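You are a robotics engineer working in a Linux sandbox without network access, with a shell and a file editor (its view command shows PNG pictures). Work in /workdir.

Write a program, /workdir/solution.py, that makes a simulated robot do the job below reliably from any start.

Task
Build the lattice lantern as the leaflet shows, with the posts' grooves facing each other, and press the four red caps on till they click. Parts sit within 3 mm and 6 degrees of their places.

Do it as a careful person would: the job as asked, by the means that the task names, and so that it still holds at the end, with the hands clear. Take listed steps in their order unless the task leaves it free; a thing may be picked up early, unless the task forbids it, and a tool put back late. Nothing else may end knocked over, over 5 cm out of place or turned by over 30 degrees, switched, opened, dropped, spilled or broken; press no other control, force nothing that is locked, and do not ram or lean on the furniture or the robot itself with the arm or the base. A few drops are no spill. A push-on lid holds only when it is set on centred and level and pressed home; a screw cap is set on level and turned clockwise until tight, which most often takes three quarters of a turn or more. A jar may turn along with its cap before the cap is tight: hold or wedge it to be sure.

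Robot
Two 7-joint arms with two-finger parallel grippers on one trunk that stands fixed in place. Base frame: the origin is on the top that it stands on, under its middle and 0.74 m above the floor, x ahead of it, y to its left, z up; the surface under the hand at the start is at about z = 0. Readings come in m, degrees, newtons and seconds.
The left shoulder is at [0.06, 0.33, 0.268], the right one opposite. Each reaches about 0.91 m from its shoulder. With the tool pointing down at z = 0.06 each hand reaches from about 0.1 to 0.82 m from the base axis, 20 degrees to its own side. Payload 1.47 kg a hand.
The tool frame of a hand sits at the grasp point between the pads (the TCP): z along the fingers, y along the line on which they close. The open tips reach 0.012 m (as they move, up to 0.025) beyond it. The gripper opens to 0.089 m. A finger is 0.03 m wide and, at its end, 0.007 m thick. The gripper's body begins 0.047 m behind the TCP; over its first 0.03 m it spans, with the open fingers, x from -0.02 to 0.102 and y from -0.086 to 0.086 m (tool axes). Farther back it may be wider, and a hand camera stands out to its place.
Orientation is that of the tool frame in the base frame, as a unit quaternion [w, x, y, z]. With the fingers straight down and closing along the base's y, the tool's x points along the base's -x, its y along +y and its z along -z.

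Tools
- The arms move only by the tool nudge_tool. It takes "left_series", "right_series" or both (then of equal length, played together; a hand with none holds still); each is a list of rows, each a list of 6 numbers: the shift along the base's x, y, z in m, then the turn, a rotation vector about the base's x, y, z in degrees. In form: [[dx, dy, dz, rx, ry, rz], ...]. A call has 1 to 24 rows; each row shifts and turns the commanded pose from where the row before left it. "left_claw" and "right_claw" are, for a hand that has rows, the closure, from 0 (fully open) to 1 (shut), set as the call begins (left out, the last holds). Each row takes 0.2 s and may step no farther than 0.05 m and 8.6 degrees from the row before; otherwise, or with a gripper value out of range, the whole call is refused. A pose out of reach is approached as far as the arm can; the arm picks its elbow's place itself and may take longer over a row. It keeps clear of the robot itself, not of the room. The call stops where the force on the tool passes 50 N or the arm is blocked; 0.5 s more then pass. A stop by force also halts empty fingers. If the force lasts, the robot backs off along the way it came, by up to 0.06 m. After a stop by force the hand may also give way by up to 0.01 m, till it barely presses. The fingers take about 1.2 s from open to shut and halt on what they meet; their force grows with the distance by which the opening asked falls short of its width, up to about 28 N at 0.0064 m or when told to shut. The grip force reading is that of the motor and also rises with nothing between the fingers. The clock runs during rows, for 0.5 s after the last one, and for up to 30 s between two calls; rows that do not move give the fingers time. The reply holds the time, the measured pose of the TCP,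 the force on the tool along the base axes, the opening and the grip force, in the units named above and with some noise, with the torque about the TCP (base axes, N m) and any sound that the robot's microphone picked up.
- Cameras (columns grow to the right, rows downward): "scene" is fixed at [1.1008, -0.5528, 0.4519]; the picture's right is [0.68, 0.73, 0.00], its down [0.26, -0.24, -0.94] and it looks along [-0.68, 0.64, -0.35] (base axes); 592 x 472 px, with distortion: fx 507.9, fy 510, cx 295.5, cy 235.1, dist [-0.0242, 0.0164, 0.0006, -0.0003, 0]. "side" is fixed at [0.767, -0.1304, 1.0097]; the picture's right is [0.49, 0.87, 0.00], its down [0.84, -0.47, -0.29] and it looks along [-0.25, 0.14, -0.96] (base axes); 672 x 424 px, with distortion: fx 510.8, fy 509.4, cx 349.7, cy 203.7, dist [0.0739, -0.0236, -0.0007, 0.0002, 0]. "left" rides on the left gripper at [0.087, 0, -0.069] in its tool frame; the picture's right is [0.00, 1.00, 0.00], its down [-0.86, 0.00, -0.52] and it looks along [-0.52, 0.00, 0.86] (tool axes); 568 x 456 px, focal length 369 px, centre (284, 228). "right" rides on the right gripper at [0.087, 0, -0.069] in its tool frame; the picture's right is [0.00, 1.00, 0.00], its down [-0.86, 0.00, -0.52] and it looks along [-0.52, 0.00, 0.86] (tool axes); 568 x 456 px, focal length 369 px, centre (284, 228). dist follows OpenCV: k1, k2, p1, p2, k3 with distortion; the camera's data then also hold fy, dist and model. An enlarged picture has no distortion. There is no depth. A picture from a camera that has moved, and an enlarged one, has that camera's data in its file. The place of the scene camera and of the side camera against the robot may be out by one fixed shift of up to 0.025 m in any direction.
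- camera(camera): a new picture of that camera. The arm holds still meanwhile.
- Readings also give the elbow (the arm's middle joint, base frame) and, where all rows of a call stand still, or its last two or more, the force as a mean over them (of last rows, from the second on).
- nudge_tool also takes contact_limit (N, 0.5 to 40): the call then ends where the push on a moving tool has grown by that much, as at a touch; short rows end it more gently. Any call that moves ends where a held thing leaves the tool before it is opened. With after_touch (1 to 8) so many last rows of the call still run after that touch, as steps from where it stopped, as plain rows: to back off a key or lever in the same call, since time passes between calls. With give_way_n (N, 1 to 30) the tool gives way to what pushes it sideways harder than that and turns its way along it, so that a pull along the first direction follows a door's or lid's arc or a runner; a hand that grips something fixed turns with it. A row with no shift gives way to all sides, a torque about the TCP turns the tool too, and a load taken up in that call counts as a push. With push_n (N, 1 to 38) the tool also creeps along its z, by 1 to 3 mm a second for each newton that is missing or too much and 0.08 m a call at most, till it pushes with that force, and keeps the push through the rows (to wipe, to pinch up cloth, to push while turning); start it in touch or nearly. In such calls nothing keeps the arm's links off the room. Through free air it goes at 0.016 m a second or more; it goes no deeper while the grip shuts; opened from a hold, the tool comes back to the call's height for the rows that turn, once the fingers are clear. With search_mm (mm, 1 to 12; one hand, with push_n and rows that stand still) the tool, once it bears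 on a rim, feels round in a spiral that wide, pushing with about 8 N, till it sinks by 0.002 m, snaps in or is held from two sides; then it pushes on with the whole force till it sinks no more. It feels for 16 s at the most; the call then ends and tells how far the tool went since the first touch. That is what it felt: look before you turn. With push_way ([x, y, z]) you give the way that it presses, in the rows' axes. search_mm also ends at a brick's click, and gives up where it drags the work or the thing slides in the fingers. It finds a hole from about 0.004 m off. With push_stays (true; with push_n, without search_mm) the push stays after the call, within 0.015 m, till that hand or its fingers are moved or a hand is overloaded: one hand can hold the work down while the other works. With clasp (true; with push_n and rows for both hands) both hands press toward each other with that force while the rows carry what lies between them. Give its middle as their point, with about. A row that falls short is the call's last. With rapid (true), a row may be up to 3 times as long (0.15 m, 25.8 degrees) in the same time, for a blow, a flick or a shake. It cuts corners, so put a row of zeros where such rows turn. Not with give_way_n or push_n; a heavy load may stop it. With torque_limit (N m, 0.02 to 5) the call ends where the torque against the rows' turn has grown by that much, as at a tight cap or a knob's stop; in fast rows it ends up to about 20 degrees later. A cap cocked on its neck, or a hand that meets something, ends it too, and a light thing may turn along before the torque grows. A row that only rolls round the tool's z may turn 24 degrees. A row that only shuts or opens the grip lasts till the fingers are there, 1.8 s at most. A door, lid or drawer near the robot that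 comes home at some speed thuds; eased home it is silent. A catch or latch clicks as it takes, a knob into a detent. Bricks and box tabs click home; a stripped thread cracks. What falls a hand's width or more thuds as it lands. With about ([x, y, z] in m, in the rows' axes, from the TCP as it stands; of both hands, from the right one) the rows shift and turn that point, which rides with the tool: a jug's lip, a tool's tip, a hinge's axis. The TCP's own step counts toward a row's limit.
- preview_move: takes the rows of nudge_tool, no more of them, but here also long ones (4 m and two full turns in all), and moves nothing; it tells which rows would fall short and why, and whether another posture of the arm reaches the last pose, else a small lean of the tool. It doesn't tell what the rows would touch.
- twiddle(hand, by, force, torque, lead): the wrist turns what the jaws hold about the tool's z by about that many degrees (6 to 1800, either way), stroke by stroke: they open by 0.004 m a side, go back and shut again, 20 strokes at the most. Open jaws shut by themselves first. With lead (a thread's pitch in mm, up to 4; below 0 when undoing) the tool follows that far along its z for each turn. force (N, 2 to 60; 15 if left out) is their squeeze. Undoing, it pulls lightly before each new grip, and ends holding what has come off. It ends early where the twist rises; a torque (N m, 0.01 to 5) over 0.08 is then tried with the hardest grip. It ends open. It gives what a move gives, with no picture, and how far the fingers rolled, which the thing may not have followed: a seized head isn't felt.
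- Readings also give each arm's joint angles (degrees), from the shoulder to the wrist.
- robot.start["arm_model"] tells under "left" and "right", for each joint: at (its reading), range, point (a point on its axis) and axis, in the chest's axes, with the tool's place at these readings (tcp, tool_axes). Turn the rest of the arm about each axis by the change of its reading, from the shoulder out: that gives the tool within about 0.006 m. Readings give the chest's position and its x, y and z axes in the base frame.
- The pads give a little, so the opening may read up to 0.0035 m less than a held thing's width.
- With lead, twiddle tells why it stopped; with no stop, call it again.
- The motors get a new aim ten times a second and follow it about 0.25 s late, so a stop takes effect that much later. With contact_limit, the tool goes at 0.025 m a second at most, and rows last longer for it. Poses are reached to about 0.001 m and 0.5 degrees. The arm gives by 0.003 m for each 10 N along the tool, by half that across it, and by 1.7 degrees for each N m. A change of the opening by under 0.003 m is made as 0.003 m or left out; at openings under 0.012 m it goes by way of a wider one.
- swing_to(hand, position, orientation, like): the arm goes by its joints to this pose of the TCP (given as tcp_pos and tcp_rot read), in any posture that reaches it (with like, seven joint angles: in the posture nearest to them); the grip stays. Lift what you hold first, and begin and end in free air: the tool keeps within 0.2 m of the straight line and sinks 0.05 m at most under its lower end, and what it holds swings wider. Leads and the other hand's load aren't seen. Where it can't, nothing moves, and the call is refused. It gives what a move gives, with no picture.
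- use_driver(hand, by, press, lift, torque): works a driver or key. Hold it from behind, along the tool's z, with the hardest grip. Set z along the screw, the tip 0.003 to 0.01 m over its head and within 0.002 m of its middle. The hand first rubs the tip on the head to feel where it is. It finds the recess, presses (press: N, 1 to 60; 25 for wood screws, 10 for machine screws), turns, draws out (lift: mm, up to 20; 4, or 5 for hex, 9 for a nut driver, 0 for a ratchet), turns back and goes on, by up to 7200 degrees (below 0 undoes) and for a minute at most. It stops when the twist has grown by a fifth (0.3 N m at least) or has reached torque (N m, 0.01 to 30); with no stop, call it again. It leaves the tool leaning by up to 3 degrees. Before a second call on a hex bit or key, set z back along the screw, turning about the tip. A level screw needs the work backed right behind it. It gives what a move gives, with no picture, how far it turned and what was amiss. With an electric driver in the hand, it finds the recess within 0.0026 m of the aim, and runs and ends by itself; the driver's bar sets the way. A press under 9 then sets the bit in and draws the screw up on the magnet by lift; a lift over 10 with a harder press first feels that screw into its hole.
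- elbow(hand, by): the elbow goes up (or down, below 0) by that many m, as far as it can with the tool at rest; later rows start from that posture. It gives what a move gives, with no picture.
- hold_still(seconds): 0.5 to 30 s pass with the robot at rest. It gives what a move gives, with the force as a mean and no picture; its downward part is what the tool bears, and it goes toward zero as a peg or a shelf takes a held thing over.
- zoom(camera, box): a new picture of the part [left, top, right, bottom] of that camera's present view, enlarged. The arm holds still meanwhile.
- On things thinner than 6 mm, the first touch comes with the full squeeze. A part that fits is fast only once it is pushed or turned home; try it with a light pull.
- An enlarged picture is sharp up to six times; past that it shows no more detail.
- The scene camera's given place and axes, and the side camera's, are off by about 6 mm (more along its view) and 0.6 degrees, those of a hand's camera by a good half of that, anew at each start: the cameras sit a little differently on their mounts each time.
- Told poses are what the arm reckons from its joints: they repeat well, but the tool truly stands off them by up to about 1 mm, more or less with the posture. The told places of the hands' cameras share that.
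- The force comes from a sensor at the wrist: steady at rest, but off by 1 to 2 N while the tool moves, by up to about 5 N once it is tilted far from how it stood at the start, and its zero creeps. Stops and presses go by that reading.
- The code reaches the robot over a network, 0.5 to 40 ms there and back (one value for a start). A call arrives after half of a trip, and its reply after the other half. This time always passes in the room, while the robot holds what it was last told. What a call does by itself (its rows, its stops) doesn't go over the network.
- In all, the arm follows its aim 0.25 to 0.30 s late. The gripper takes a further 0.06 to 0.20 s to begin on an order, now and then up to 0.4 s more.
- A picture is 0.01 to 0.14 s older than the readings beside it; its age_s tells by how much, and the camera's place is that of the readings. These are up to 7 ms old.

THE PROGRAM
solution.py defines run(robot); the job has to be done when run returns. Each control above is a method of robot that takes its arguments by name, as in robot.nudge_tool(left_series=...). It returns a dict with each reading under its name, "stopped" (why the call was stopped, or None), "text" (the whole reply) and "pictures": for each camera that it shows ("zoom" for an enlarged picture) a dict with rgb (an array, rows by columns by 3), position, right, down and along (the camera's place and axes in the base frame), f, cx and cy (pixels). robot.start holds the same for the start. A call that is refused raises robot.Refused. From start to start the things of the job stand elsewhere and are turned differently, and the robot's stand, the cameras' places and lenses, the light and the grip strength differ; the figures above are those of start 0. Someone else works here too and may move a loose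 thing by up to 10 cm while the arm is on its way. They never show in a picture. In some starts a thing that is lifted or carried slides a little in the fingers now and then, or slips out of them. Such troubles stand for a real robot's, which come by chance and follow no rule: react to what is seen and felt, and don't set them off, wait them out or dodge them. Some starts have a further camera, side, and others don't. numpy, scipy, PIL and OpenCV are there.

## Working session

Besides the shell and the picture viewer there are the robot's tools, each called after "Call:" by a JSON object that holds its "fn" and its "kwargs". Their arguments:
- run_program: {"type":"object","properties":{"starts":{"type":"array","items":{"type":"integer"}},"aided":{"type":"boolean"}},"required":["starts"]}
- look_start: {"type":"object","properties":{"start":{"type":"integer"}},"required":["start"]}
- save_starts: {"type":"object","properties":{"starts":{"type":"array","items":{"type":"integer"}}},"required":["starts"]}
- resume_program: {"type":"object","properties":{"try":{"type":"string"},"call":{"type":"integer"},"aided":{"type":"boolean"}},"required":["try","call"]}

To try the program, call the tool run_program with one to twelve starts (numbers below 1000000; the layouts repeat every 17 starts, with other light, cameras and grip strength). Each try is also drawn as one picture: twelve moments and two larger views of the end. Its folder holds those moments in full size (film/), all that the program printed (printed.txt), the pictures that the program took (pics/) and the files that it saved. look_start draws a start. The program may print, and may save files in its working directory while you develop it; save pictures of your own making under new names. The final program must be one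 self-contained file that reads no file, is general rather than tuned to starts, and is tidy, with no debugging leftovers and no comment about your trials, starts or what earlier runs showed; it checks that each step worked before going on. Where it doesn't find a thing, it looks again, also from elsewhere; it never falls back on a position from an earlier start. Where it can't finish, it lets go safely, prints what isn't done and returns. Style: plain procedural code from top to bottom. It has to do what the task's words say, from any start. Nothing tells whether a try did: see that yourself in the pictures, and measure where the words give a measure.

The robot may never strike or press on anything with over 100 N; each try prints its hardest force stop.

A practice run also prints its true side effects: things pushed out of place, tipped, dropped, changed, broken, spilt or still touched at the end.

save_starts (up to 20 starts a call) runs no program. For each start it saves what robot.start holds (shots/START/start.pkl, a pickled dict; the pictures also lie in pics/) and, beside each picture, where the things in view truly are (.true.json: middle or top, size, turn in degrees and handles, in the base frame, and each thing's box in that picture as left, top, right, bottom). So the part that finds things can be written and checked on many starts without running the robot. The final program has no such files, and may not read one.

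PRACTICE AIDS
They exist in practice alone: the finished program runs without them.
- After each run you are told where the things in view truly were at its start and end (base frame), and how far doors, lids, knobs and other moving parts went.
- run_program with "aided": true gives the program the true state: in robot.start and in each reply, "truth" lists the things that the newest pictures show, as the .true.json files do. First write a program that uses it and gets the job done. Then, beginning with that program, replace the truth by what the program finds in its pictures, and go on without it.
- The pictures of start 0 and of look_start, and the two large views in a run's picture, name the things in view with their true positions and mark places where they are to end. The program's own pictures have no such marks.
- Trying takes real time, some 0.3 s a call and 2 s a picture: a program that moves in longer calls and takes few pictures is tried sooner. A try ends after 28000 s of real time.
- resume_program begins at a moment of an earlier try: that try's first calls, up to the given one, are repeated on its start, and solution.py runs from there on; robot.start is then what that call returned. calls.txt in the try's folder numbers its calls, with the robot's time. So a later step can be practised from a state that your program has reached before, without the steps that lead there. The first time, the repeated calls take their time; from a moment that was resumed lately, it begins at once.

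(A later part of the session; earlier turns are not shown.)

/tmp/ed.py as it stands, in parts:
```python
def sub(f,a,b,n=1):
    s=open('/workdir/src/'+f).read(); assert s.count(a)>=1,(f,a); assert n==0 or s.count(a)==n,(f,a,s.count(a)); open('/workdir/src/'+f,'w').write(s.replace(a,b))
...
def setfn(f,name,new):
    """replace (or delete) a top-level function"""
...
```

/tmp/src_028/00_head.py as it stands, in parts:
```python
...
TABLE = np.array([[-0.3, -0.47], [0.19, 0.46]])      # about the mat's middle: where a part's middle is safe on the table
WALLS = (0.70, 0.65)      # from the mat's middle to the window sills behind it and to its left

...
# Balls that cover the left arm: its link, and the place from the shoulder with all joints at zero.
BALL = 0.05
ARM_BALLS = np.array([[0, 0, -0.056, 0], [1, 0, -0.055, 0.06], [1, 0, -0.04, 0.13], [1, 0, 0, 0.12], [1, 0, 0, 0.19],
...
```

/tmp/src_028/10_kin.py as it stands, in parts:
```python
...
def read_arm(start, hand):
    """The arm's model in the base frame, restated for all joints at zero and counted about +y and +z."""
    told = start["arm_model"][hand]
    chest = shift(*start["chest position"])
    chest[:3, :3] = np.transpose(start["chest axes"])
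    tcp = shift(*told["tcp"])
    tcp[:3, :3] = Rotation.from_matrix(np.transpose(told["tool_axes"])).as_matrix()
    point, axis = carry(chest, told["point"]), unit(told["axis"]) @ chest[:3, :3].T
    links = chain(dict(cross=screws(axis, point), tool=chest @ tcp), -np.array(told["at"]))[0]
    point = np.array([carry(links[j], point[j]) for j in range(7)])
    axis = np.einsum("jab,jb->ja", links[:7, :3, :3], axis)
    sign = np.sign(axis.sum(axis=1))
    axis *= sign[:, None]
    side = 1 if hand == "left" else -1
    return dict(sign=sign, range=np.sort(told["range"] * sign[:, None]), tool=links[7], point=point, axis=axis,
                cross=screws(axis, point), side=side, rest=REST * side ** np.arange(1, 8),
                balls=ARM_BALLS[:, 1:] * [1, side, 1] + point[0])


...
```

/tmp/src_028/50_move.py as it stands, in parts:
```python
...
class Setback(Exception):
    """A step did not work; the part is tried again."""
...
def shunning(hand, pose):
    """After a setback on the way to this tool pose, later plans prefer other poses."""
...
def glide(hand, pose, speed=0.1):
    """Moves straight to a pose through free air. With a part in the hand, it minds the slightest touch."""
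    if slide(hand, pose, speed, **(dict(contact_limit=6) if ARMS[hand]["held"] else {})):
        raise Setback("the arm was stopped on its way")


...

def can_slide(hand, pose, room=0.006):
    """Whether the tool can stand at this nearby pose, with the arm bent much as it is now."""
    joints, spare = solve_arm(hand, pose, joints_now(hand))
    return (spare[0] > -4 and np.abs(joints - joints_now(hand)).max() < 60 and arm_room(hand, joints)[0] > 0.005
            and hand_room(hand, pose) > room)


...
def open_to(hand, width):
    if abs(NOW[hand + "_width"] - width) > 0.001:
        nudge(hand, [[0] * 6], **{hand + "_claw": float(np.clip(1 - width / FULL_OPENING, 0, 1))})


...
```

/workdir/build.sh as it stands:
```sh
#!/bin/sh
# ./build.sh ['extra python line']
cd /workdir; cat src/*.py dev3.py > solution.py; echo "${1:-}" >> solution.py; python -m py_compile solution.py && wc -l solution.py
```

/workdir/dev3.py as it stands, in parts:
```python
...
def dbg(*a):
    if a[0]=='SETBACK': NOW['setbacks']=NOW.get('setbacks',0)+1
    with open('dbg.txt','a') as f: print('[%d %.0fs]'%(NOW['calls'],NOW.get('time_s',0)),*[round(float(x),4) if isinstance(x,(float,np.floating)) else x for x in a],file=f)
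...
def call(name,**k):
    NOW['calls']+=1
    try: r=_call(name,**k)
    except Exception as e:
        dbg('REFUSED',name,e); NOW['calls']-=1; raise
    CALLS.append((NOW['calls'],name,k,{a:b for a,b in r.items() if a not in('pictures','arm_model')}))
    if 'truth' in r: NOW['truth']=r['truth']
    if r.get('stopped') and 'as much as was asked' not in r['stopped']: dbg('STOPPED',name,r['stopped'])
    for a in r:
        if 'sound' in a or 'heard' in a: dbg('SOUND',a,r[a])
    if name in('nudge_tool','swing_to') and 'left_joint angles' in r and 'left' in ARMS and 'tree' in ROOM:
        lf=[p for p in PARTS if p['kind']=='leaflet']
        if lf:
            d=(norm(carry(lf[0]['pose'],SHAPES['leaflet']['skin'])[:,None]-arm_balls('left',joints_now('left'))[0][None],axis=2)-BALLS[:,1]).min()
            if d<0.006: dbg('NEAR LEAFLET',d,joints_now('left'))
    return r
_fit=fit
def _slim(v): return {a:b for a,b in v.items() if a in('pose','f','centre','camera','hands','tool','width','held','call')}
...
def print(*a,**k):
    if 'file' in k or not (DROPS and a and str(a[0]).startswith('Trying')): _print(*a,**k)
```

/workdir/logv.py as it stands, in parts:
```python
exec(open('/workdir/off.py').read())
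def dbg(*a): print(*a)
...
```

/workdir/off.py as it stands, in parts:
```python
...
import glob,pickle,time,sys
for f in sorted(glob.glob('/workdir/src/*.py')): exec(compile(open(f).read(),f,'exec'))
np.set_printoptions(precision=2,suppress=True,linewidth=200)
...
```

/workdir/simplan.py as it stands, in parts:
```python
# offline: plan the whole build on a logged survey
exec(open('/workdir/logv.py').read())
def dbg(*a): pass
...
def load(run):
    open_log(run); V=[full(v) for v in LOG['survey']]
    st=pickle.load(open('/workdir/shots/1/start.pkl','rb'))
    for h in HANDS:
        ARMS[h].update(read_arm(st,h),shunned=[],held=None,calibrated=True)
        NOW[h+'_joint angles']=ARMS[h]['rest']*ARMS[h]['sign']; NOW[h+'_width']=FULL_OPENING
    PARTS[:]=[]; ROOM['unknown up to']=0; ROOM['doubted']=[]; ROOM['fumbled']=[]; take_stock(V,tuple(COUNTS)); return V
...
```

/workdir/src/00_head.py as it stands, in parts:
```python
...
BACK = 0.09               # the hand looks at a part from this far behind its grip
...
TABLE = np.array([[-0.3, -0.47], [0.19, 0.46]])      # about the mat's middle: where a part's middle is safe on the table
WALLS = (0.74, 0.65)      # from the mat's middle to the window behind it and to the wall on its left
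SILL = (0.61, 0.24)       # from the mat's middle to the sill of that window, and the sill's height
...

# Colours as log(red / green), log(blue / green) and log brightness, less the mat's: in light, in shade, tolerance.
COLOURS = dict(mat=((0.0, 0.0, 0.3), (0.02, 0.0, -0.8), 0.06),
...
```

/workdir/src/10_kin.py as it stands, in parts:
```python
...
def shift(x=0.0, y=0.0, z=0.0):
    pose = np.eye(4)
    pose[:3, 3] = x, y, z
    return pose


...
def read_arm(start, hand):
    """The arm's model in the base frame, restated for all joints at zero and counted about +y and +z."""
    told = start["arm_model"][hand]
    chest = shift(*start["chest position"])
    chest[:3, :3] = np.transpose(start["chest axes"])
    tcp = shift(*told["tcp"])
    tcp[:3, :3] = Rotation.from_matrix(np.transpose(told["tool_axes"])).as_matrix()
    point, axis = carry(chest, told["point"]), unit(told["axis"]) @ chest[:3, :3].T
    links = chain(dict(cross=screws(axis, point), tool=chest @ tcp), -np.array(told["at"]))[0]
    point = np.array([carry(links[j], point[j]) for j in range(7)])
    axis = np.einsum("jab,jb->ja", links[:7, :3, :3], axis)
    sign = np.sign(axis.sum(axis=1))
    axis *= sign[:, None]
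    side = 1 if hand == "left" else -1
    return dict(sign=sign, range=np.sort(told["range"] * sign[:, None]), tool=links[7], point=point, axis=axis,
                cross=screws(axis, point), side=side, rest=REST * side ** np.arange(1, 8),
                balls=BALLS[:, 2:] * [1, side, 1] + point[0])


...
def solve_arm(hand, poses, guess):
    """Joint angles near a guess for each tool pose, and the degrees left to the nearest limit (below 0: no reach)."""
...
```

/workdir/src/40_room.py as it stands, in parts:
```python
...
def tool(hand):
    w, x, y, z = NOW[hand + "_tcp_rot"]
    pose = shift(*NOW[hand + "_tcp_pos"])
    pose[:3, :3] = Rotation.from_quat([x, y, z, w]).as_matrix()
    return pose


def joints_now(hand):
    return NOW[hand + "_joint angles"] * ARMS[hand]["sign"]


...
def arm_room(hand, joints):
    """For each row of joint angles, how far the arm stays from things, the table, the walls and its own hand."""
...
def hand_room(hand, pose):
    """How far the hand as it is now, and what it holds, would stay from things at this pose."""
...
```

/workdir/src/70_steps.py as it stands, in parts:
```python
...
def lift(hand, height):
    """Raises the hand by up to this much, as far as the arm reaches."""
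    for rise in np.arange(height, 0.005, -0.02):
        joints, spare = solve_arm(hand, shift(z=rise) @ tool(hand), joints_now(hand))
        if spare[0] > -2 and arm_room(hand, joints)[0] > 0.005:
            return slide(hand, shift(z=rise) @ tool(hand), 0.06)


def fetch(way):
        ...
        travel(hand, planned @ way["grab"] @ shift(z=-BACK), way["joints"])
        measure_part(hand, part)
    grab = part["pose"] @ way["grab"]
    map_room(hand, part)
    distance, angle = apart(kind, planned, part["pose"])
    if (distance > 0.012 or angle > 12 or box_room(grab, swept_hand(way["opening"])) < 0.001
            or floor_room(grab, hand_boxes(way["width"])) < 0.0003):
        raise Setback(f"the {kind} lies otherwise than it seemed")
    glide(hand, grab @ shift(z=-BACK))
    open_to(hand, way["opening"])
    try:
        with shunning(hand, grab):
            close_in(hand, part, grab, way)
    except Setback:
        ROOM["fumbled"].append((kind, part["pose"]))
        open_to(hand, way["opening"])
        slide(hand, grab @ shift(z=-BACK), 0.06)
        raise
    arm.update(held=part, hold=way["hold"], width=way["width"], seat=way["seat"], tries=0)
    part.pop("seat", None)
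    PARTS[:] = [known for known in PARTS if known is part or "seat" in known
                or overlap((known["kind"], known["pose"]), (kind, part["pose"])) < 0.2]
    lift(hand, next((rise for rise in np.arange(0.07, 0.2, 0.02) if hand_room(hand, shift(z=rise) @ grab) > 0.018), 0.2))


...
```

```bash
cd /workdir && A="020_start34 020_start35 021_start36 021_start37 021_start38 020_start39 020_start40 021_start41 020_start42"; B="021_start43 020_start44 021_start45 021_start46 020_start47 021_start48 020_start49 021_start50"; export OMP_NUM_THREADS=1 OPENBLAS_NUM_THREADS=1; (timeout 570 python simplan.py $A > /tmp/pa.txt 2>&1 &) ; timeout 570 python simplan.py $B > /tmp/pb.txt 2>&1; sleep 5; cat /tmp/pa.txt /tmp/pb.txt | awk '/^==|NO|None|missing|rror/ || $6>8' | cut -c1-170
```

```text
== 020_start34
post r seat 0 cost 10.3 pitch 0>1 open 24 rise 0 routes 1 1 q[35, -8, -30, 124, -5, 62, 8]>[43, -7, 0, 127, 1, 60, 133] 11.2s 0.0s
post r seat 3 cost 10.4 pitch 0>1 open 24 rise 0 routes 1 2 q[37, -20, -30, 134, -11, 64, 14]>[52, 8, 0, 110, 0, 62, -128] 7.7s 0.0s
post r seat 1 cost 10.5 pitch 15>15 open 24 rise 0 routes 1 1 q[35, -12, -30, 127, -4, 79, 9]>[31, 19, 0, 93, 8, 81, 29] 5.1s 0.0s
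post r seat 2 cost 10.5 pitch 0>1 open 24 rise 0 routes 1 1 q[32, 4, -30, 113, 2, 64, 1]>[44, 22, 0, 90, 1, 67, -47] 3.0s 0.0s
panel l seat 2 cost 10.4 pitch 16>15 open 24 rise 0 routes 1 1 q[-11, -2, 0, 127, 18, 60, 69]>[-31, 5, 0, 98, -7, 90, -30] 1.6s 0.0s
panel l seat 0 cost 11.2 pitch 15>15 open 24 rise 0 routes 1 1 q[-13, -19, 0, 143, 16, 62, -111]>[-40, 18, 0, 81, -9, 93, 140] 0.8s 0.0s
rail l seat 0 cost 10.2 pitch 0>1 open 24 rise 0 routes 1 2 q[-16, 12, 0, 119, 0, 49, -109]>[-45, 9, 0, 104, 0, 67, -45] 1.4s 0.0s
rail r seat 2 cost 10.7 pitch 1>1 open 24 rise 0 routes 1 1 q[56, 36, 0, 83, 1, 61, -26]>[48, 14, 0, 98, 0, 68, 47] 0.6s 0.0s
cap l seat 2 cost 14.1 pitch 3>90 open 24 rise 4 routes 1 2 q[-19, 25, 30, 105, -19, 53, -109]>[-25, 25, 30, 117, -84, 110, 142] 22.1s 0.4s
cap l seat 3 cost 14.3 pitch 3>90 open 24 rise 4 routes 1 2 q[-22, 19, 30, 112, -10, 55, 26]>[27, 18, -30, 126, -62, 100, 142] 14.8s 0.4s
cap r seat 0 cost 16.2 pitch 3>91 open 24 rise 4 routes 1 3 q[40, 47, 0, 66, 0, 65, -4]>[34, 8, -30, 140, 83, 100, 33] 8.0s 0.3s
cap l seat None cost 30.4 pitch 2>0 open 24 rise 0 routes 1 None q[-20, -2, 30, 137, 5, 46, -100]>[-59, 23, 0, 106, 0, 51, -14] 3.2s 6.7s
cap r seat 1 cost 15.4 pitch 0>90 open 24 rise 4 routes 1 3 q[35, -17, 0, 152, 0, 45, -100]>[33, 14, -30, 132, 97, 94, -144] 2.2s 0.1s
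== 020_start35
post r seat 3 cost 10.2 pitch 0>0 open 24 rise 0 routes 1 2 q[3, -7, 0, 125, 0, 62, 4]>[52, 8, 0, 109, 0, 62, 142] 9.8s 0.0s
post r seat 0 cost 10.3 pitch 0>0 open 24 rise 0 routes 1 1 q[3, -18, 0, 135, 0, 62, 4]>[43, -7, 0, 127, 0, 60, 133] 8.5s 0.0s
post r seat 1 cost 10.4 pitch 15>15 open 24 rise 0 routes 1 1 q[3, -10, 0, 127, 1, 78, 4]>[30, 3, 0, 118, 17, 52, 110] 5.1s 0.0s
post r seat 2 cost 10.4 pitch 0>0 open 24 rise 0 routes 1 1 q[3, 3, 0, 113, 0, 63, 3]>[44, 22, 0, 90, 0, 68, -46] 2.8s 0.0s
panel l seat 2 cost 10.5 pitch 2>0 open 24 rise 0 routes 1 1 q[-34, -15, 30, 136, 11, 58, -100]>[-35, -6, 0, 112, 0, 74, -35] 1.0s 0.0s
panel l seat 0 cost 11.2 pitch 17>15 open 24 rise 0 routes 1 1 q[-47, -21, 30, 141, 28, 68, -122]>[-40, 18, 0, 82, -9, 92, 140] 0.7s 0.0s
rail l seat 0 cost 10.4 pitch 1>0 open 24 rise 0 routes 1 2 q[-48, 6, 30, 127, -5, 48, -105]>[-45, 9, 0, 105, 0, 67, -45] 1.5s 0.0s
rail r seat 2 cost 10.7 pitch 1>0 open 24 rise 0 routes 1 1 q[57, 38, 0, 79, 1, 63, -18]>[48, 14, 0, 98, 0, 68, 48] 0.7s 0.0s
cap l seat 2 cost 14.2 pitch 4>90 open 24 rise 4 routes 1 3 q[-36, 20, 30, 110, -12, 57, 8]>[-55, 21, 60, 133, -98, 106, 143] 13.6s 0.4s
cap l seat 3 cost 14.9 pitch 4>90 open 24 rise 4 routes 1 2 q[-40, 29, 30, 98, -13, 59, 61]>[-57, 11, 60, 139, -80, 108, 148] 10.1s 0.3s
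cap r seat 1 cost 15.2 pitch 3>90 open 24 rise 4 routes 1 2 q[51, 56, -30, 53, 26, 79, 19]>[4, 23, 0, 117, 81, 98, -140] 6.8s 0.2s
cap l seat None cost 30.9 pitch 1>0 open 24 rise 0 routes 1 None q[-46, 34, 60, 107, -35, 58, 23]>[-59, 21, 0, 108, 0, 51, -14] 2.4s 9.0s
cap r seat 0 cost 15.1 pitch 0>90 open 24 rise 4 routes 1 2 q[35, -17, 0, 152, 0, 45, -100]>[6, 17, 0, 125, 71, 105, -145] 3.8s 0.1s
== 021_start36
post r seat 3 cost 10.2 pitch 0>0 open 24 rise 0 routes 1 2 q[3, 3, 0, 113, 0, 64, 3]>[52, 8, 0, 109, 0, 62, -128] 10.8s 0.0s
post r seat 0 cost 10.3 pitch 0>0 open 24 rise 0 routes 1 1 q[3, -18, 0, 135, 0, 62, 4]>[44, -7, 0, 127, 0, 60, 134] 8.3s 0.0s
post r seat 2 cost 10.4 pitch 1>0 open 24 rise 0 routes 1 1 q[3, -7, 0, 125, 0, 62, 4]>[44, 22, 0, 90, 0, 68, -46] 5.2s 0.0s
post r seat 1 cost 10.3 pitch 15>15 open 24 rise 0 routes 1 1 q[3, -10, 0, 127, 1, 78, 4]>[30, 4, 0, 118, 16, 52, 111] 2.3s 0.0s
panel l seat 2 cost 10.3 pitch 1>0 open 24 rise 0 routes 1 1 q[-32, -5, 30, 128, 4, 56, -94]>[-35, -7, 0, 113, 0, 74, 145] 1.0s 0.0s
panel l seat 0 cost 10.5 pitch 2>0 open 24 rise 0 routes 1 1 q[-34, -15, 30, 136, 11, 58, -100]>[-45, 7, 0, 97, 0, 76, -45] 0.4s 0.0s
rail l seat 2 cost 11.0 pitch 2>0 open 24 rise 0 routes 1 1 q[-17, -2, 0, 136, -1, 47, -117]>[-35, -5, 0, 120, 0, 65, 145] 0.4s 0.0s
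rail r seat 0 cost 11.2 pitch 1>0 open 24 rise 0 routes 1 2 q[59, 35, 0, 84, 0, 61, 121]>[39, 0, 0, 115, 0, 65, -141] 0.2s 0.0s
frame NO PICK ['(409.7 -164.0 10.1|-1.45 1.04 90.40)']
cap l seat 1 cost 11.3 pitch 1>0 open 24 rise 2 routes 1 1 q[-42, 19, 30, 113, -11, 52, 53]>[-40, 14, 0, 94, 0, 72, 50] 18.0s 1.0s
cap l seat 2 cost 15.1 pitch 4>90 open 24 rise 4 routes 1 3 q[-40, 33, 30, 92, -15, 63, 39]>[-54, 22, 60, 133, -98, 108, 144] 3.9s 0.3s
cap l seat 3 cost 15.9 pitch 3>90 open 24 rise 4 routes 1 2 q[-31, 15, 30, 118, -10, 46, 7]>[-56, 13, 60, 139, -80, 109, -31] 2.7s 0.3s
cap NO PICK ['(655.8 295.7 9.9|56.30 -80.90 52.70)']
== 021_start37
post r seat 1 cost 10.3 pitch 0>1 open 24 rise 0 routes 1 1 q[32, 3, -30, 113, 2, 64, 1]>[36, 9, 0, 108, -1, 63, 36] 11.3s 0.0s
post r seat 0 cost 10.3 pitch 0>1 open 24 rise 0 routes 1 1 q[35, -8, -30, 125, -5, 62, 8]>[44, -7, 0, 126, -1, 60, 134] 8.6s 0.0s
post r seat 2 cost 10.6 pitch 0>1 open 24 rise 0 routes 1 3 q[37, -21, -30, 135, -11, 64, 14]>[44, 22, 0, 90, -1, 68, -45] 5.1s 0.0s
post r seat 3 cost 10.5 pitch 15>15 open 24 rise 0 routes 1 2 q[36, -12, -30, 127, -4, 79, 9]>[58, 3, 0, 119, -17, 52, -113] 2.4s 0.0s
panel l seat 0 cost 10.4 pitch 1>1 open 24 rise 0 routes 1 2 q[-32, -6, 30, 129, 4, 55, -94]>[-45, 6, 0, 98, 0, 75, -45] 2.0s 0.0s
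panel r seat 2 cost 11.6 pitch 17>15 open 24 rise 0 routes 1 1 q[62, 36, 0, 78, 13, 52, -33]>[44, 24, 0, 73, 10, 94, -137] 1.1s 0.0s
rail l seat 0 cost 10.3 pitch 1>1 open 24 rise 0 routes 1 2 q[-19, 4, 0, 130, 0, 45, -109]>[-45, 8, 0, 106, 0, 66, -45] 1.4s 0.0s
rail r seat 2 cost 10.6 pitch 1>1 open 24 rise 0 routes 1 1 q[56, 34, 0, 86, 1, 61, -34]>[48, 14, 0, 97, -1, 69, -131] 0.7s 0.0s
rail NO PICK ['(286.9 6.2 -2.8|1.58 2.25 96.33)']
cap l seat 0 cost 12.0 pitch 1>1 open 24 rise 6 routes 1 2 q[-22, 34, 30, 94, -21, 58, 15]>[-49, 0, 0, 112, 0, 67, -34] 29.8s 1.2s
cap l seat 2 cost 14.3 pitch 2>91 open 24 rise 4 routes 1 2 q[-28, 16, 30, 116, -11, 53, -27]>[-54, 22, 60, 133, -99, 108, 144] 12.7s 0.5s
cap l seat 3 cost 15.0 pitch 3>90 open 24 rise 4 routes 1 3 q[-42, 39, 30, 83, -21, 67, -2]>[27, 19, -30, 126, -62, 101, 143] 4.6s 0.2s
cap NO PICK ['(530.1 117.2 23.5|97.92 -49.45 93.02)']
== 020_start44
post r seat 3 cost 10.3 pitch 0>0 open 24 rise 0 routes 1 2 q[35, -8, -30, 124, -4, 63, 8]>[52, 8, 0, 109, 0, 62, 142] 8.7s 0.0s
post r seat 0 cost 10.4 pitch 0>0 open 24 rise 0 routes 1 1 q[37, -20, -30, 134, -11, 64, 14]>[43, -7, 0, 127, 0, 60, 133] 7.5s 0.0s
post r seat 1 cost 10.5 pitch 15>15 open 24 rise 0 routes 1 1 q[35, -12, -30, 127, -4, 79, 9]>[31, 20, 0, 92, 8, 81, 29] 4.2s 0.0s
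post r seat 2 cost 10.5 pitch 0>0 open 24 rise 0 routes 1 1 q[32, 4, -30, 113, 2, 64, -89]>[44, 22, 0, 90, 0, 68, -136] 2.8s 0.0s
panel l seat 2 cost 10.5 pitch 1>0 open 24 rise 0 routes 1 1 q[-33, -15, 30, 137, 10, 58, -99]>[-35, -6, 0, 112, 0, 74, -35] 1.4s 0.0s
panel l seat 0 cost 11.3 pitch 15>15 open 24 rise 0 routes 1 1 q[-46, -24, 30, 143, 29, 66, -123]>[-40, 18, 0, 82, -9, 92, 140] 0.8s 0.0s
rail l seat 0 cost 10.4 pitch 1>0 open 24 rise 0 routes 1 2 q[-42, 21, 30, 110, -12, 53, 128]>[-45, 9, 0, 105, 0, 67, -45] 1.1s 0.0s
rail r seat 2 cost 10.5 pitch 1>0 open 24 rise 0 routes 1 1 q[64, 30, 0, 93, 1, 57, 126]>[48, 14, 0, 98, 0, 68, 48] 0.4s 0.0s
cap l seat 2 cost 14.8 pitch 4>90 open 24 rise 4 routes 1 2 q[-32, 23, 30, 106, -11, 57, 38]>[-54, 22, 60, 132, -98, 107, 143] 20.0s 0.4s
cap r seat 1 cost 14.8 pitch 5>90 open 24 rise 4 routes 1 3 q[40, 26, -30, 102, 21, 58, 62]>[60, 23, -60, 133, 104, 105, -142] 13.3s 0.3s
cap l seat 3 cost 15.3 pitch 0>90 open 24 rise 4 routes 1 2 q[-24, 18, 30, 114, -11, 50, -6]>[-57, 12, 60, 139, -80, 108, -32] 6.7s 0.3s
cap r seat 0 cost 15.8 pitch 4>90 open 24 rise 4 routes 1 3 q[52, 36, -30, 89, 17, 57, 42]>[34, 7, -30, 140, 84, 99, 33] 3.3s 0.2s
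== 021_start45
post r seat 0 cost 10.3 pitch 0>0 open 24 rise 0 routes 1 1 q[32, 4, -30, 113, 2, 64, 1]>[44, -7, 0, 127, 0, 60, 134] 11.3s 0.0s
post r seat 3 cost 10.3 pitch 0>0 open 24 rise 0 routes 1 2 q[34, -8, -30, 125, -4, 62, 7]>[52, 8, 0, 109, 0, 63, -128] 8.5s 0.0s
post r seat 1 cost 10.5 pitch 15>15 open 24 rise 0 routes 1 1 q[35, -12, -30, 127, -4, 78, 9]>[30, 3, 0, 118, 17, 52, 111] 5.3s 0.0s
post r seat 2 cost 10.7 pitch 0>0 open 24 rise 0 routes 1 3 q[37, -20, -30, 135, -11, 63, 14]>[44, 22, 0, 90, 0, 68, -46] 2.8s 0.0s
panel l seat 2 cost 10.5 pitch 2>0 open 24 rise 0 routes 1 1 q[-33, -15, 30, 136, 11, 58, -100]>[-35, -6, 0, 112, 0, 74, -35] 1.0s 0.0s
panel l seat 0 cost 11.2 pitch 17>15 open 24 rise 0 routes 1 1 q[-47, -20, 30, 141, 28, 67, -122]>[-40, 17, 0, 82, -10, 92, 140] 0.8s 0.0s
rail r seat 2 cost 10.2 pitch 1>0 open 24 rise 0 routes 2 1 q[62, 21, 0, 106, -1, 53, 88]>[48, 14, 0, 98, 0, 68, 48] 1.9s 0.0s
rail l seat 0 cost 11.1 pitch 1>0 open 14 rise 0 routes 1 2 q[-20, 22, 0, 105, -2, 52, -18]>[-45, 8, 0, 105, 0, 67, -45] 0.9s 0.0s
rail NO PICK ['(289.9 332.1 -0.6|2.25 2.13 87.05)']
cap l seat 2 cost 14.2 pitch 3>90 open 24 rise 4 routes 1 3 q[-45, 24, 30, 106, -11, 53, 108]>[-55, 22, 60, 133, -98, 107, 143] 12.3s 0.4s
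cap l seat 3 cost 15.4 pitch 2>90 open 24 rise 4 routes 1 2 q[-25, 22, 30, 109, -13, 51, -8]>[-57, 12, 60, 139, -80, 108, -32] 6.7s 0.4s
cap l seat None cost 31.3 pitch 13>15 open 24 rise 0 routes 1 None q[-24, 33, 0, 87, -4, 73, -15]>[-58, 35, 0, 85, -3, 75, -11] 1.1s 12.0s
cap r seat 1 cost 15.4 pitch 0>90 open 24 rise 4 routes 1 3 q[35, -17, 0, 152, 0, 45, -100]>[61, 22, -60, 133, 104, 104, -142] 6.3s 0.2s
cap l seat None cost 32.2 pitch 4>0 open 14 rise 0 routes 1 None q[-24, 33, 30, 94, -23, 57, 84]>[-59, 24, 0, 103, 0, 53, -14] 0.5s 8.5s
cap r seat 0 cost 15.9 pitch 0>90 open 24 rise 4 routes 1 1 q[35, -17, 0, 152, 0, 45, -100]>[34, 7, -30, 140, 83, 99, -147] 3.4s 0.1s
== 021_start46
```

```bash
cd /workdir; pkill -f simplan.py; mkdir -p /tmp/oldsim && rm -rf /tmp/oldsim/* && cp -r src /tmp/oldsim/src && cp /tmp/src_028/40_room.py /tmp/oldsim/src/ && python - <<'E'
s=open('/tmp/oldsim/src/00_head.py').read(); o=open('/tmp/src_028/00_head.py').read()
a=o.index('BALL = 0.05'); b=o.index('# Colours as')
s=s.replace('WALLS = (0.74','WALLS = (0.70').replace('# Colours as',o[a:b]+'# Colours as')
open('/tmp/oldsim/src/00_head.py','w').write(s)
k=open('/tmp/oldsim/src/10_kin.py').read().replace('BALLS[:, 2:]','ARM_BALLS[:, 1:]'); open('/tmp/oldsim/src/10_kin.py','w').write(k)
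open('/tmp/oldsim/off.py','w').write(open('/workdir/off.py').read().replace('/workdir/src','/tmp/oldsim/src'))
open('/tmp/oldsim/logv.py','w').write(open('/workdir/logv.py').read().replace('/workdir/off.py','/tmp/oldsim/off.py'))
open('/tmp/oldsim/simplan.py','w').write("import sys; sys.path.insert(0,'/workdir')\n"+open('/workdir/simplan.py').read().replace('/workdir/logv.py','/tmp/oldsim/logv.py'))
E
export OMP_NUM_THREADS=1 OPENBLAS_NUM_THREADS=1; R="020_start34 020_start35 021_start36 021_start37 021_start38 020_start39 020_start40 021_start41 020_start42 021_start43 020_start44 021_start45 021_start46 020_start47 021_start48 020_start49 021_start50"
python -u simplan.py $R > /tmp/pnew.txt 2>&1 & python -u /tmp/oldsim/simplan.py $R > /tmp/pold.txt 2>&1; wait; echo done
```

```text
Still running in the background as job /tmp/bash_jobs.1000/f339a5d9fbb7 (pid 12930).
```

```bash
cd /workdir; for f in /tmp/pold.txt /tmp/pnew.txt; do echo "#### $f"; awk '/^==|NO|None|missing|rror/' $f | cut -c1-150; done
```

```text
#### /tmp/pold.txt
== 020_start34
cap l seat None cost 30.2 pitch 2>0 open 24 rise 0 routes 1 None q[10, -2, 0, 137, 3, 46, -99]>[-59, 23, 0, 106, 0, 51, -14] 3.0s 6.6s
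== 020_start35
cap l seat None cost 31.1 pitch 16>15 open 24 rise 0 routes 1 None q[-53, 22, 60, 125, -35, 31, 24]>[-60, 16, 0, 120, 8, 29, -21] 1.3s 6.0s
== 021_start36
frame NO PICK ['(409.7 -164.0 10.1|-1.45 1.04 90.40)']
cap NO PICK ['(655.8 295.7 9.9|56.30 -80.90 52.70)']
== 021_start37
== 021_start38
rail NO PICK ['(633.2 219.6 5.5|58.97 58.92 75.97)']
frame NO PICK ['(407.6 -167.6 11.2|0.03 -0.11 89.97)']
cap l seat None cost 30.4 pitch 12>15 open 24 rise 0 routes 1 None q[-45, 12, 30, 124, -23, 40, 62]>[-65, 25, 0, 101, 16, 60, -119] 9.9s 14.0s
cap l seat None cost 30.8 pitch 2>0 open 24 rise 0 routes 1 None q[-30, 10, 30, 123, -6, 46, -27]>[-59, 25, 0, 103, 0, 53, -14] 4.5s 11.5s
cap r seat None cost 32.4 pitch 33>30 open 24 rise 0 routes 1 3 q[25, 54, 0, 57, 30, 85, 58]>[19, -7, 0, 144, 31, 61, 44] 0.5s 6.9s
== 020_start39
cap l seat None cost 30.4 pitch 12>15 open 24 rise 0 routes 1 None q[-26, 8, 30, 128, -21, 40, -110]>[-58, 32, 0, 88, -3, 74, -11] 1.7s 6.6s
== 020_start40
cap l seat None cost 30.7 pitch 2>0 open 24 rise 0 routes 1 None q[-21, 26, 30, 102, -18, 56, 118]>[-59, 24, 0, 104, 0, 52, -14] 1.5s 6.9s
== 021_start41
== 020_start42
candle r seat None cost 20.8 pitch 1>0 open 24 rise 0 routes 1 1 q[19, 40, 0, 78, 0, 62, 19]>[21, 24, 0, 103, 0, 53, 66] 0.6s 6.4s
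cap l seat None cost 31.0 pitch 16>15 open 24 rise 0 routes 1 None q[-46, 35, 30, 89, -12, 76, 24]>[-58, 35, 0, 85, -3, 75, -11] 1.8s 6.8s
== 021_start43
rail NO PICK ['(286.9 6.2 -2.8|1.58 2.25 96.33)']
cap NO PICK ['(530.1 117.2 23.5|97.92 -49.45 93.02)']
== 020_start44
#### /tmp/pnew.txt
== 020_start34
cap l seat None cost 30.4 pitch 2>0 open 24 rise 0 routes 1 None q[-20, -2, 30, 137, 5, 46, -100]>[-59, 23, 0, 106, 0, 51, -14] 3.1s 6.8s
== 020_start35
cap l seat None cost 30.9 pitch 1>0 open 24 rise 0 routes 1 None q[-46, 34, 60, 107, -35, 58, 23]>[-59, 21, 0, 108, 0, 51, -14] 1.8s 6.9s
== 021_start36
frame NO PICK ['(409.7 -164.0 10.1|-1.45 1.04 90.40)']
cap NO PICK ['(655.8 295.7 9.9|56.30 -80.90 52.70)']
== 021_start37
== 021_start38
rail NO PICK ['(633.2 219.6 5.5|58.97 58.92 75.97)']
frame NO PICK ['(407.6 -167.6 11.2|0.03 -0.11 89.97)']
cap l seat None cost 30.4 pitch 12>15 open 24 rise 0 routes 1 None q[-45, 12, 30, 124, -23, 40, 62]>[-65, 25, 0, 101, 16, 60, -119] 10.2s 15.2s
cap l seat None cost 30.8 pitch 2>0 open 24 rise 0 routes 1 None q[-30, 10, 30, 123, -6, 46, -27]>[-59, 25, 0, 103, 0, 53, -14] 5.0s 11.3s
cap r seat None cost 33.1 pitch 33>30 open 24 rise 0 routes 1 3 q[39, 58, -30, 55, 53, 94, 51]>[19, -7, 0, 144, 31, 61, 44] 0.6s 8.3s
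== 020_start39
cap l seat None cost 30.4 pitch 12>15 open 24 rise 0 routes 1 None q[-26, 8, 30, 128, -21, 40, -110]>[-58, 32, 0, 88, -3, 74, -11] 1.8s 7.4s
== 020_start40
cap l seat None cost 30.4 pitch 2>0 open 24 rise 0 routes 1 None q[-21, 26, 30, 102, -18, 56, 118]>[-59, 24, 0, 104, 0, 52, -14] 1.5s 7.9s
== 021_start41
== 020_start42
candle r seat None cost 21.1 pitch 1>0 open 24 rise 0 routes 1 1 q[40, 43, -30, 77, 22, 64, 7]>[23, 23, 0, 104, 0, 53, -112] 0.7s 6.8s
cap l seat None cost 31.0 pitch 16>15 open 24 rise 0 routes 1 None q[-46, 35, 30, 89, -12, 76, 24]>[-58, 35, 0, 85, -3, 75, -11] 1.8s 6.6s
== 021_start43
rail NO PICK ['(286.9 6.2 -2.8|1.58 2.25 96.33)']
cap NO PICK ['(530.1 117.2 23.5|97.92 -49.45 93.02)']
== 020_start44
```

```bash
cd /workdir && cat > /tmp/e.py <<'E'
exec(open('/tmp/ed.py').read())
sub('70_steps.py','''    glide(hand, grab @ shift(z=-BACK))
    open_to(hand, way["opening"])
    try:
        with shunning(hand, grab):
            close_in''','''    with shunning(hand, grab):
        if not arm_can_slide(hand, grab):
            raise Setback(f"the arm has no room to reach the {kind}")
    glide(hand, grab @ shift(z=-BACK))
    open_to(hand, way["opening"])
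    try:
        with shunning(hand, grab):
            close_in''')
setfn('50_move.py','can_slide','''
def arm_can_slide(hand, pose):
    """Whether the arm, bent much as it is now, reaches this nearby tool pose and stays clear of things."""
    joints, spare = solve_arm(hand, pose, joints_now(hand))
    return spare[0] > -4 and np.abs(joints - joints_now(hand)).max() < 60 and arm_room(hand, joints)[0] > 0.004


def can_slide(hand, pose, room=0.006):
    return arm_can_slide(hand, pose) and hand_room(hand, pose) > room
''')
sub('70_steps.py','''        joints, spare = solve_arm(hand, shift(z=rise) @ tool(hand), joints_now(hand))
        if spare[0] > -2 and arm_room(hand, joints)[0] > 0.005:
''','''        if arm_can_slide(hand, shift(z=rise) @ tool(hand)):
''')
E
grep -n "spare\[unsolved\]" src/10_kin.py; python - <<'E'
import pickle,numpy as np
for r,a,b in (('028_start115',1050,1063),('028_start115',1303,1314),('028_start118',1228,1252)):
    L=pickle.load(open('/workdir/runs/%s/log.pkl'%r,'rb'))
    for c in L['calls']:
        if a<=c[0]<=b and c[1]!='zoom': print(r,c[0],c[1][:5],np.round(np.array(c[3]['left_joint angles'])*[-1,1,-1,1,-1,1,-1]).astype(int).tolist(),np.round(np.array(c[3]['left_tcp_pos'])*1e3).tolist(),'LEANT' if 'leant' in c[3]['text'] else '')
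E
```

```text
130:    spare[unsolved] = -1
028_start115 1050 nudge [2, 53, -4, 81, -70, 113, 136] [544.0, 84.0, 189.0] 
028_start115 1051 nudge [2, 53, -4, 81, -70, 113, 136] [544.0, 84.0, 189.0] 
028_start115 1052 nudge [2, 53, -4, 82, -70, 113, 136] [544.0, 84.0, 188.0] 
028_start115 1053 nudge [2, 52, -4, 82, -70, 113, 136] [544.0, 84.0, 188.0] 
028_start115 1054 nudge [2, 52, -4, 82, -70, 113, 136] [544.0, 84.0, 188.0] 
028_start115 1055 nudge [2, 52, -4, 82, -70, 113, 136] [544.0, 84.0, 188.0] 
028_start115 1056 nudge [9, 64, -4, 62, -67, 121, 130] [589.0, 163.0, 181.0] LEANT
028_start115 1057 nudge [9, 64, -4, 62, -67, 121, 130] [589.0, 162.0, 180.0] 
028_start115 1058 nudge [9, 59, 0, 70, -67, 122, 135] [567.0, 174.0, 181.0] 
028_start115 1059 nudge [9, 60, 0, 70, -67, 122, 135] [567.0, 174.0, 181.0] 
028_start115 1061 nudge [8, 66, -3, 58, -69, 122, 128] [598.0, 158.0, 183.0] LEANT
028_start115 1062 nudge [8, 66, -3, 58, -69, 122, 128] [598.0, 158.0, 183.0] 
028_start115 1063 swing [9, 59, -4, 61, -70, 122, 124] [598.0, 157.0, 243.0] 
028_start115 1304 nudge [-4, 52, -1, 62, -18, 48, 49] [810.0, 219.0, 127.0] 
028_start115 1305 nudge [-4, 52, -1, 62, -18, 48, 48] [810.0, 218.0, 127.0] 
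028_start115 1307 nudge [-10, 65, 4, 36, -11, 69, 35] [806.0, 185.0, 132.0] 
028_start115 1308 nudge [-10, 65, 4, 35, -11, 69, 35] [806.0, 185.0, 132.0] 
028_start115 1309 nudge [-10, 73, 3, 28, -10, 68, 34] [814.0, 178.0, 89.0] 
028_start115 1310 nudge [-10, 73, 3, 28, -10, 68, 34] [814.0, 178.0, 89.0] 
028_start115 1312 nudge [-10, 76, 3, 21, -10, 71, 34] [816.0, 176.0, 97.0] LEANT
028_start115 1313 nudge [-10, 64, 3, 36, -10, 68, 35] [806.0, 185.0, 132.0] LEANT
028_start115 1314 nudge [-10, 64, 3, 36, -10, 69, 35] [806.0, 185.0, 133.0] 
028_start118 1229 nudge [0, 47, 31, 93, -72, 130, 150] [521.0, 287.0, 191.0] 
028_start118 1230 nudge [0, 47, 31, 93, -72, 130, 150] [520.0, 288.0, 191.0] 
028_start118 1232 nudge [2, 53, 27, 82, -78, 129, 143] [568.0, 276.0, 191.0] 
028_start118 1233 nudge [2, 53, 27, 82, -78, 129, 143] [568.0, 276.0, 191.0] 
028_start118 1235 nudge [-5, 38, 30, 97, -76, 127, 142] [531.0, 235.0, 250.0] 
028_start118 1236 nudge [-5, 38, 30, 97, -76, 127, 142] [532.0, 235.0, 250.0] 
028_start118 1239 nudge [-2, 46, 27, 95, -78, 127, 147] [533.0, 236.0, 202.0] 
028_start118 1240 nudge [-3, 47, 28, 95, -78, 128, 147] [532.0, 237.0, 197.0] 
028_start118 1241 nudge [-3, 47, 28, 95, -78, 128, 147] [533.0, 236.0, 196.0] 
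028_start118 1242 nudge [-3, 47, 28, 95, -78, 128, 147] [533.0, 236.0, 196.0] 
028_start118 1243 nudge [-3, 48, 28, 95, -78, 128, 148] [533.0, 236.0, 187.0] 
028_start118 1244 nudge [-3, 48, 28, 95, -78, 128, 148] [533.0, 236.0, 187.0] 
028_start118 1245 nudge [-3, 48, 28, 94, -78, 128, 148] [532.0, 236.0, 187.0] 
028_start118 1246 nudge [-3, 48, 28, 94, -78, 128, 148] [532.0, 236.0, 187.0] 
028_start118 1247 nudge [-3, 48, 28, 94, -78, 128, 148] [532.0, 236.0, 187.0] 
028_start118 1248 nudge [-3, 48, 28, 94, -78, 128, 148] [532.0, 236.0, 187.0] 
028_start118 1249 nudge [8, 58, 28, 77, -78, 136, 144] [557.0, 323.0, 184.0] LEANT
028_start118 1250 nudge [8, 58, 28, 77, -78, 136, 144] [556.0, 323.0, 184.0] LEANT
028_start118 1251 nudge [7, 55, 29, 82, -74, 136, 148] [533.0, 330.0, 182.0] LEANT
028_start118 1252 nudge [7, 55, 29, 82, -74, 136, 148] [533.0, 330.0, 182.0] LEANT
```

```bash
cd /workdir && echo "sub('10_kin.py','spare[unsolved] = -1\n','spare[unsolved] = -90\n')" >> /tmp/e.py && python /tmp/e.py && grep -n "spare" src/*.py | head -30; sleep 420; awk '/^==|NO|None|missing|rror/' /tmp/pnew.txt | tail -n +25 | cut -c1-150; echo; awk '/^==|NO|None|missing|rror/' /tmp/pold.txt | tail -n +25| cut -c1-150
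```

```text
src/10_kin.py:127:    spare = np.minimum(joints - arm["range"][:, 0], arm["range"][:, 1] - joints).min(axis=1) - 8
src/10_kin.py:128:    spare = np.min([spare, joints[:, 1] + 60, joints[:, 3] - ELBOW_BENT, 160 - joints[:, 3],
src/10_kin.py:130:    spare[unsolved] = -90
src/10_kin.py:131:    return joints, spare
src/40_room.py:103:                joints, spare = solve_arm(hand, goals[live], start)
src/40_room.py:104:                room = np.where((spare > 0) & (np.abs(joints - start).max(axis=1) < 55), arm_room(hand, joints), 0)
src/40_room.py:105:                tight = np.maximum(1 - spare / 20, 0) + np.maximum(1 - room / 0.03, 0) + (joints[:, 4] / 240) ** 2
src/40_room.py:128:    raised, spare = solve_arm(hand, [shift(z=z) @ chain(ARMS[hand], joints)[0, 7] for z in (0.06, 0.12)], joints)
src/40_room.py:130:    return [*raised[spare > 0], *(joints - [0, up, 0, all_up - up, 0, 0, 0] for all_up, up in zip((12, 28, 45), shoulder))]
src/50_move.py:80:    joints, spare = solve_arm(hand, pose, joints_now(hand))
src/50_move.py:81:    return spare[0] > -4 and np.abs(joints - joints_now(hand)).max() < 60 and arm_room(hand, joints)[0] > 0.004
cap NO PICK ['(530.1 117.2 23.5|97.92 -49.45 93.02)']
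== 020_start44
== 021_start45
rail NO PICK ['(289.9 332.1 -0.6|2.25 2.13 87.05)']
cap l seat None cost 31.3 pitch 13>15 open 24 rise 0 routes 1 None q[-24, 33, 0, 87, -4, 73, -15]>[-58, 35, 0, 85, -3, 75, -11] 1.1s 11.5s
cap l seat None cost 32.2 pitch 4>0 open 14 rise 0 routes 1 None q[-24, 33, 30, 94, -23, 57, 84]>[-59, 24, 0, 103, 0, 53, -14] 0.5s 7.8s
== 021_start46
cap l seat None cost 30.4 pitch 19>15 open 24 rise 0 routes 1 None q[-16, 36, 0, 82, 15, 75, -136]>[-49, 8, 0, 127, 20, 48, -108] 3.3s 13.7s
cap NO PICK ['(702.8 459.9 11.0|60.45 -77.02 58.17)']
== 020_start47
cap l seat None cost 31.7 pitch 18>15 open 14 rise 0 routes 1 None q[-14, 46, 0, 71, 18, 53, 119]>[-35, 4, -30, 129, 10, 61, 19] 5.8s 13.1s
cap l seat None cost 32.2 pitch 27>30 open 24 rise 2 routes 1 None q[-7, 46, 0, 75, -25, 40, 53]>[-50, 10, 0, 123, -24, 69, 144] 0.5s 5.5s
== 021_start48

cap NO PICK ['(530.1 117.2 23.5|97.92 -49.45 93.02)']
== 020_start44
== 021_start45
rail NO PICK ['(289.9 332.1 -0.6|2.25 2.13 87.05)']
cap l seat None cost 30.9 pitch 13>15 open 24 rise 0 routes 1 None q[-24, 33, 0, 87, -4, 73, -15]>[-58, 35, 0, 85, -3, 75, -11] 3.0s 12.4s
cap l seat None cost 31.4 pitch 4>0 open 14 rise 0 routes 1 None q[0, 30, 0, 95, -4, 54, 72]>[-59, 24, 0, 103, 0, 53, -14] 1.5s 9.0s
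== 021_start46
cap l seat None cost 30.4 pitch 19>15 open 24 rise 0 routes 1 None q[-16, 36, 0, 82, 15, 75, -136]>[-49, 8, 0, 127, 20, 48, -108] 3.6s 13.5s
cap NO PICK ['(702.8 459.9 11.0|60.45 -77.02 58.17)']
== 020_start47
cap l seat None cost 31.7 pitch 18>15 open 14 rise 0 routes 1 None q[-14, 46, 0, 71, 18, 53, 119]>[-65, 4, 0, 129, 7, 60, 21] 5.2s 12.8s
cap l seat None cost 32.1 pitch 27>30 open 24 rise 2 routes 1 None q[-7, 46, 0, 75, -25, 40, 53]>[-50, 10, 0, 123, -24, 69, 144] 0.5s 6.1s
== 021_start48
```

```bash
cd /workdir && sleep 200; awk '/^==|NO|None|missing|rror/' /tmp/pnew.txt | tail -n 8 | cut -c1-150; pkill -f simplan.py; python - <<'E'
s=open('/workdir/dev3.py').read()
a=s.index("    if name in('nudge_tool','swing_to') and 'left_joint angles' in r"); b=s.index("    return r\n_fit")
s=s[:a]+"    for l in r.get('text','').split('\\n'):\n        if 'leant' in l: dbg('LEANT',l)\n"+s[b:]
open('/workdir/dev3.py','w').write(s)
E
./build.sh 'MAXSET=15'; rm -rf /tmp/src_033; cp -r src /tmp/src_033
```

```text
== 020_start47
cap l seat None cost 31.7 pitch 18>15 open 14 rise 0 routes 1 None q[-14, 46, 0, 71, 18, 53, 119]>[-35, 4, -30, 129, 10, 61, 19] 5.8s 13.1s
cap l seat None cost 32.2 pitch 27>30 open 24 rise 2 routes 1 None q[-7, 46, 0, 75, -25, 40, 53]>[-50, 10, 0, 123, -24, 69, 144] 0.5s 5.5s
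== 021_start48
cap r seat None cost 30.2 pitch 3>0 open 24 rise 0 routes 1 3 q[24, 21, 0, 105, -2, 55, 142]>[36, 28, 30, 102, -17, 55, -152] 2.0s 11.9s
== 020_start49
cap l seat None cost 31.4 pitch 12>15 open 24 rise 0 routes 1 None q[-14, 36, 30, 90, -8, 52, 119]>[-46, 17, 0, 111, 0, 66, -1] 2.4s 10.0s
== 021_start50
2362 solution.py
```

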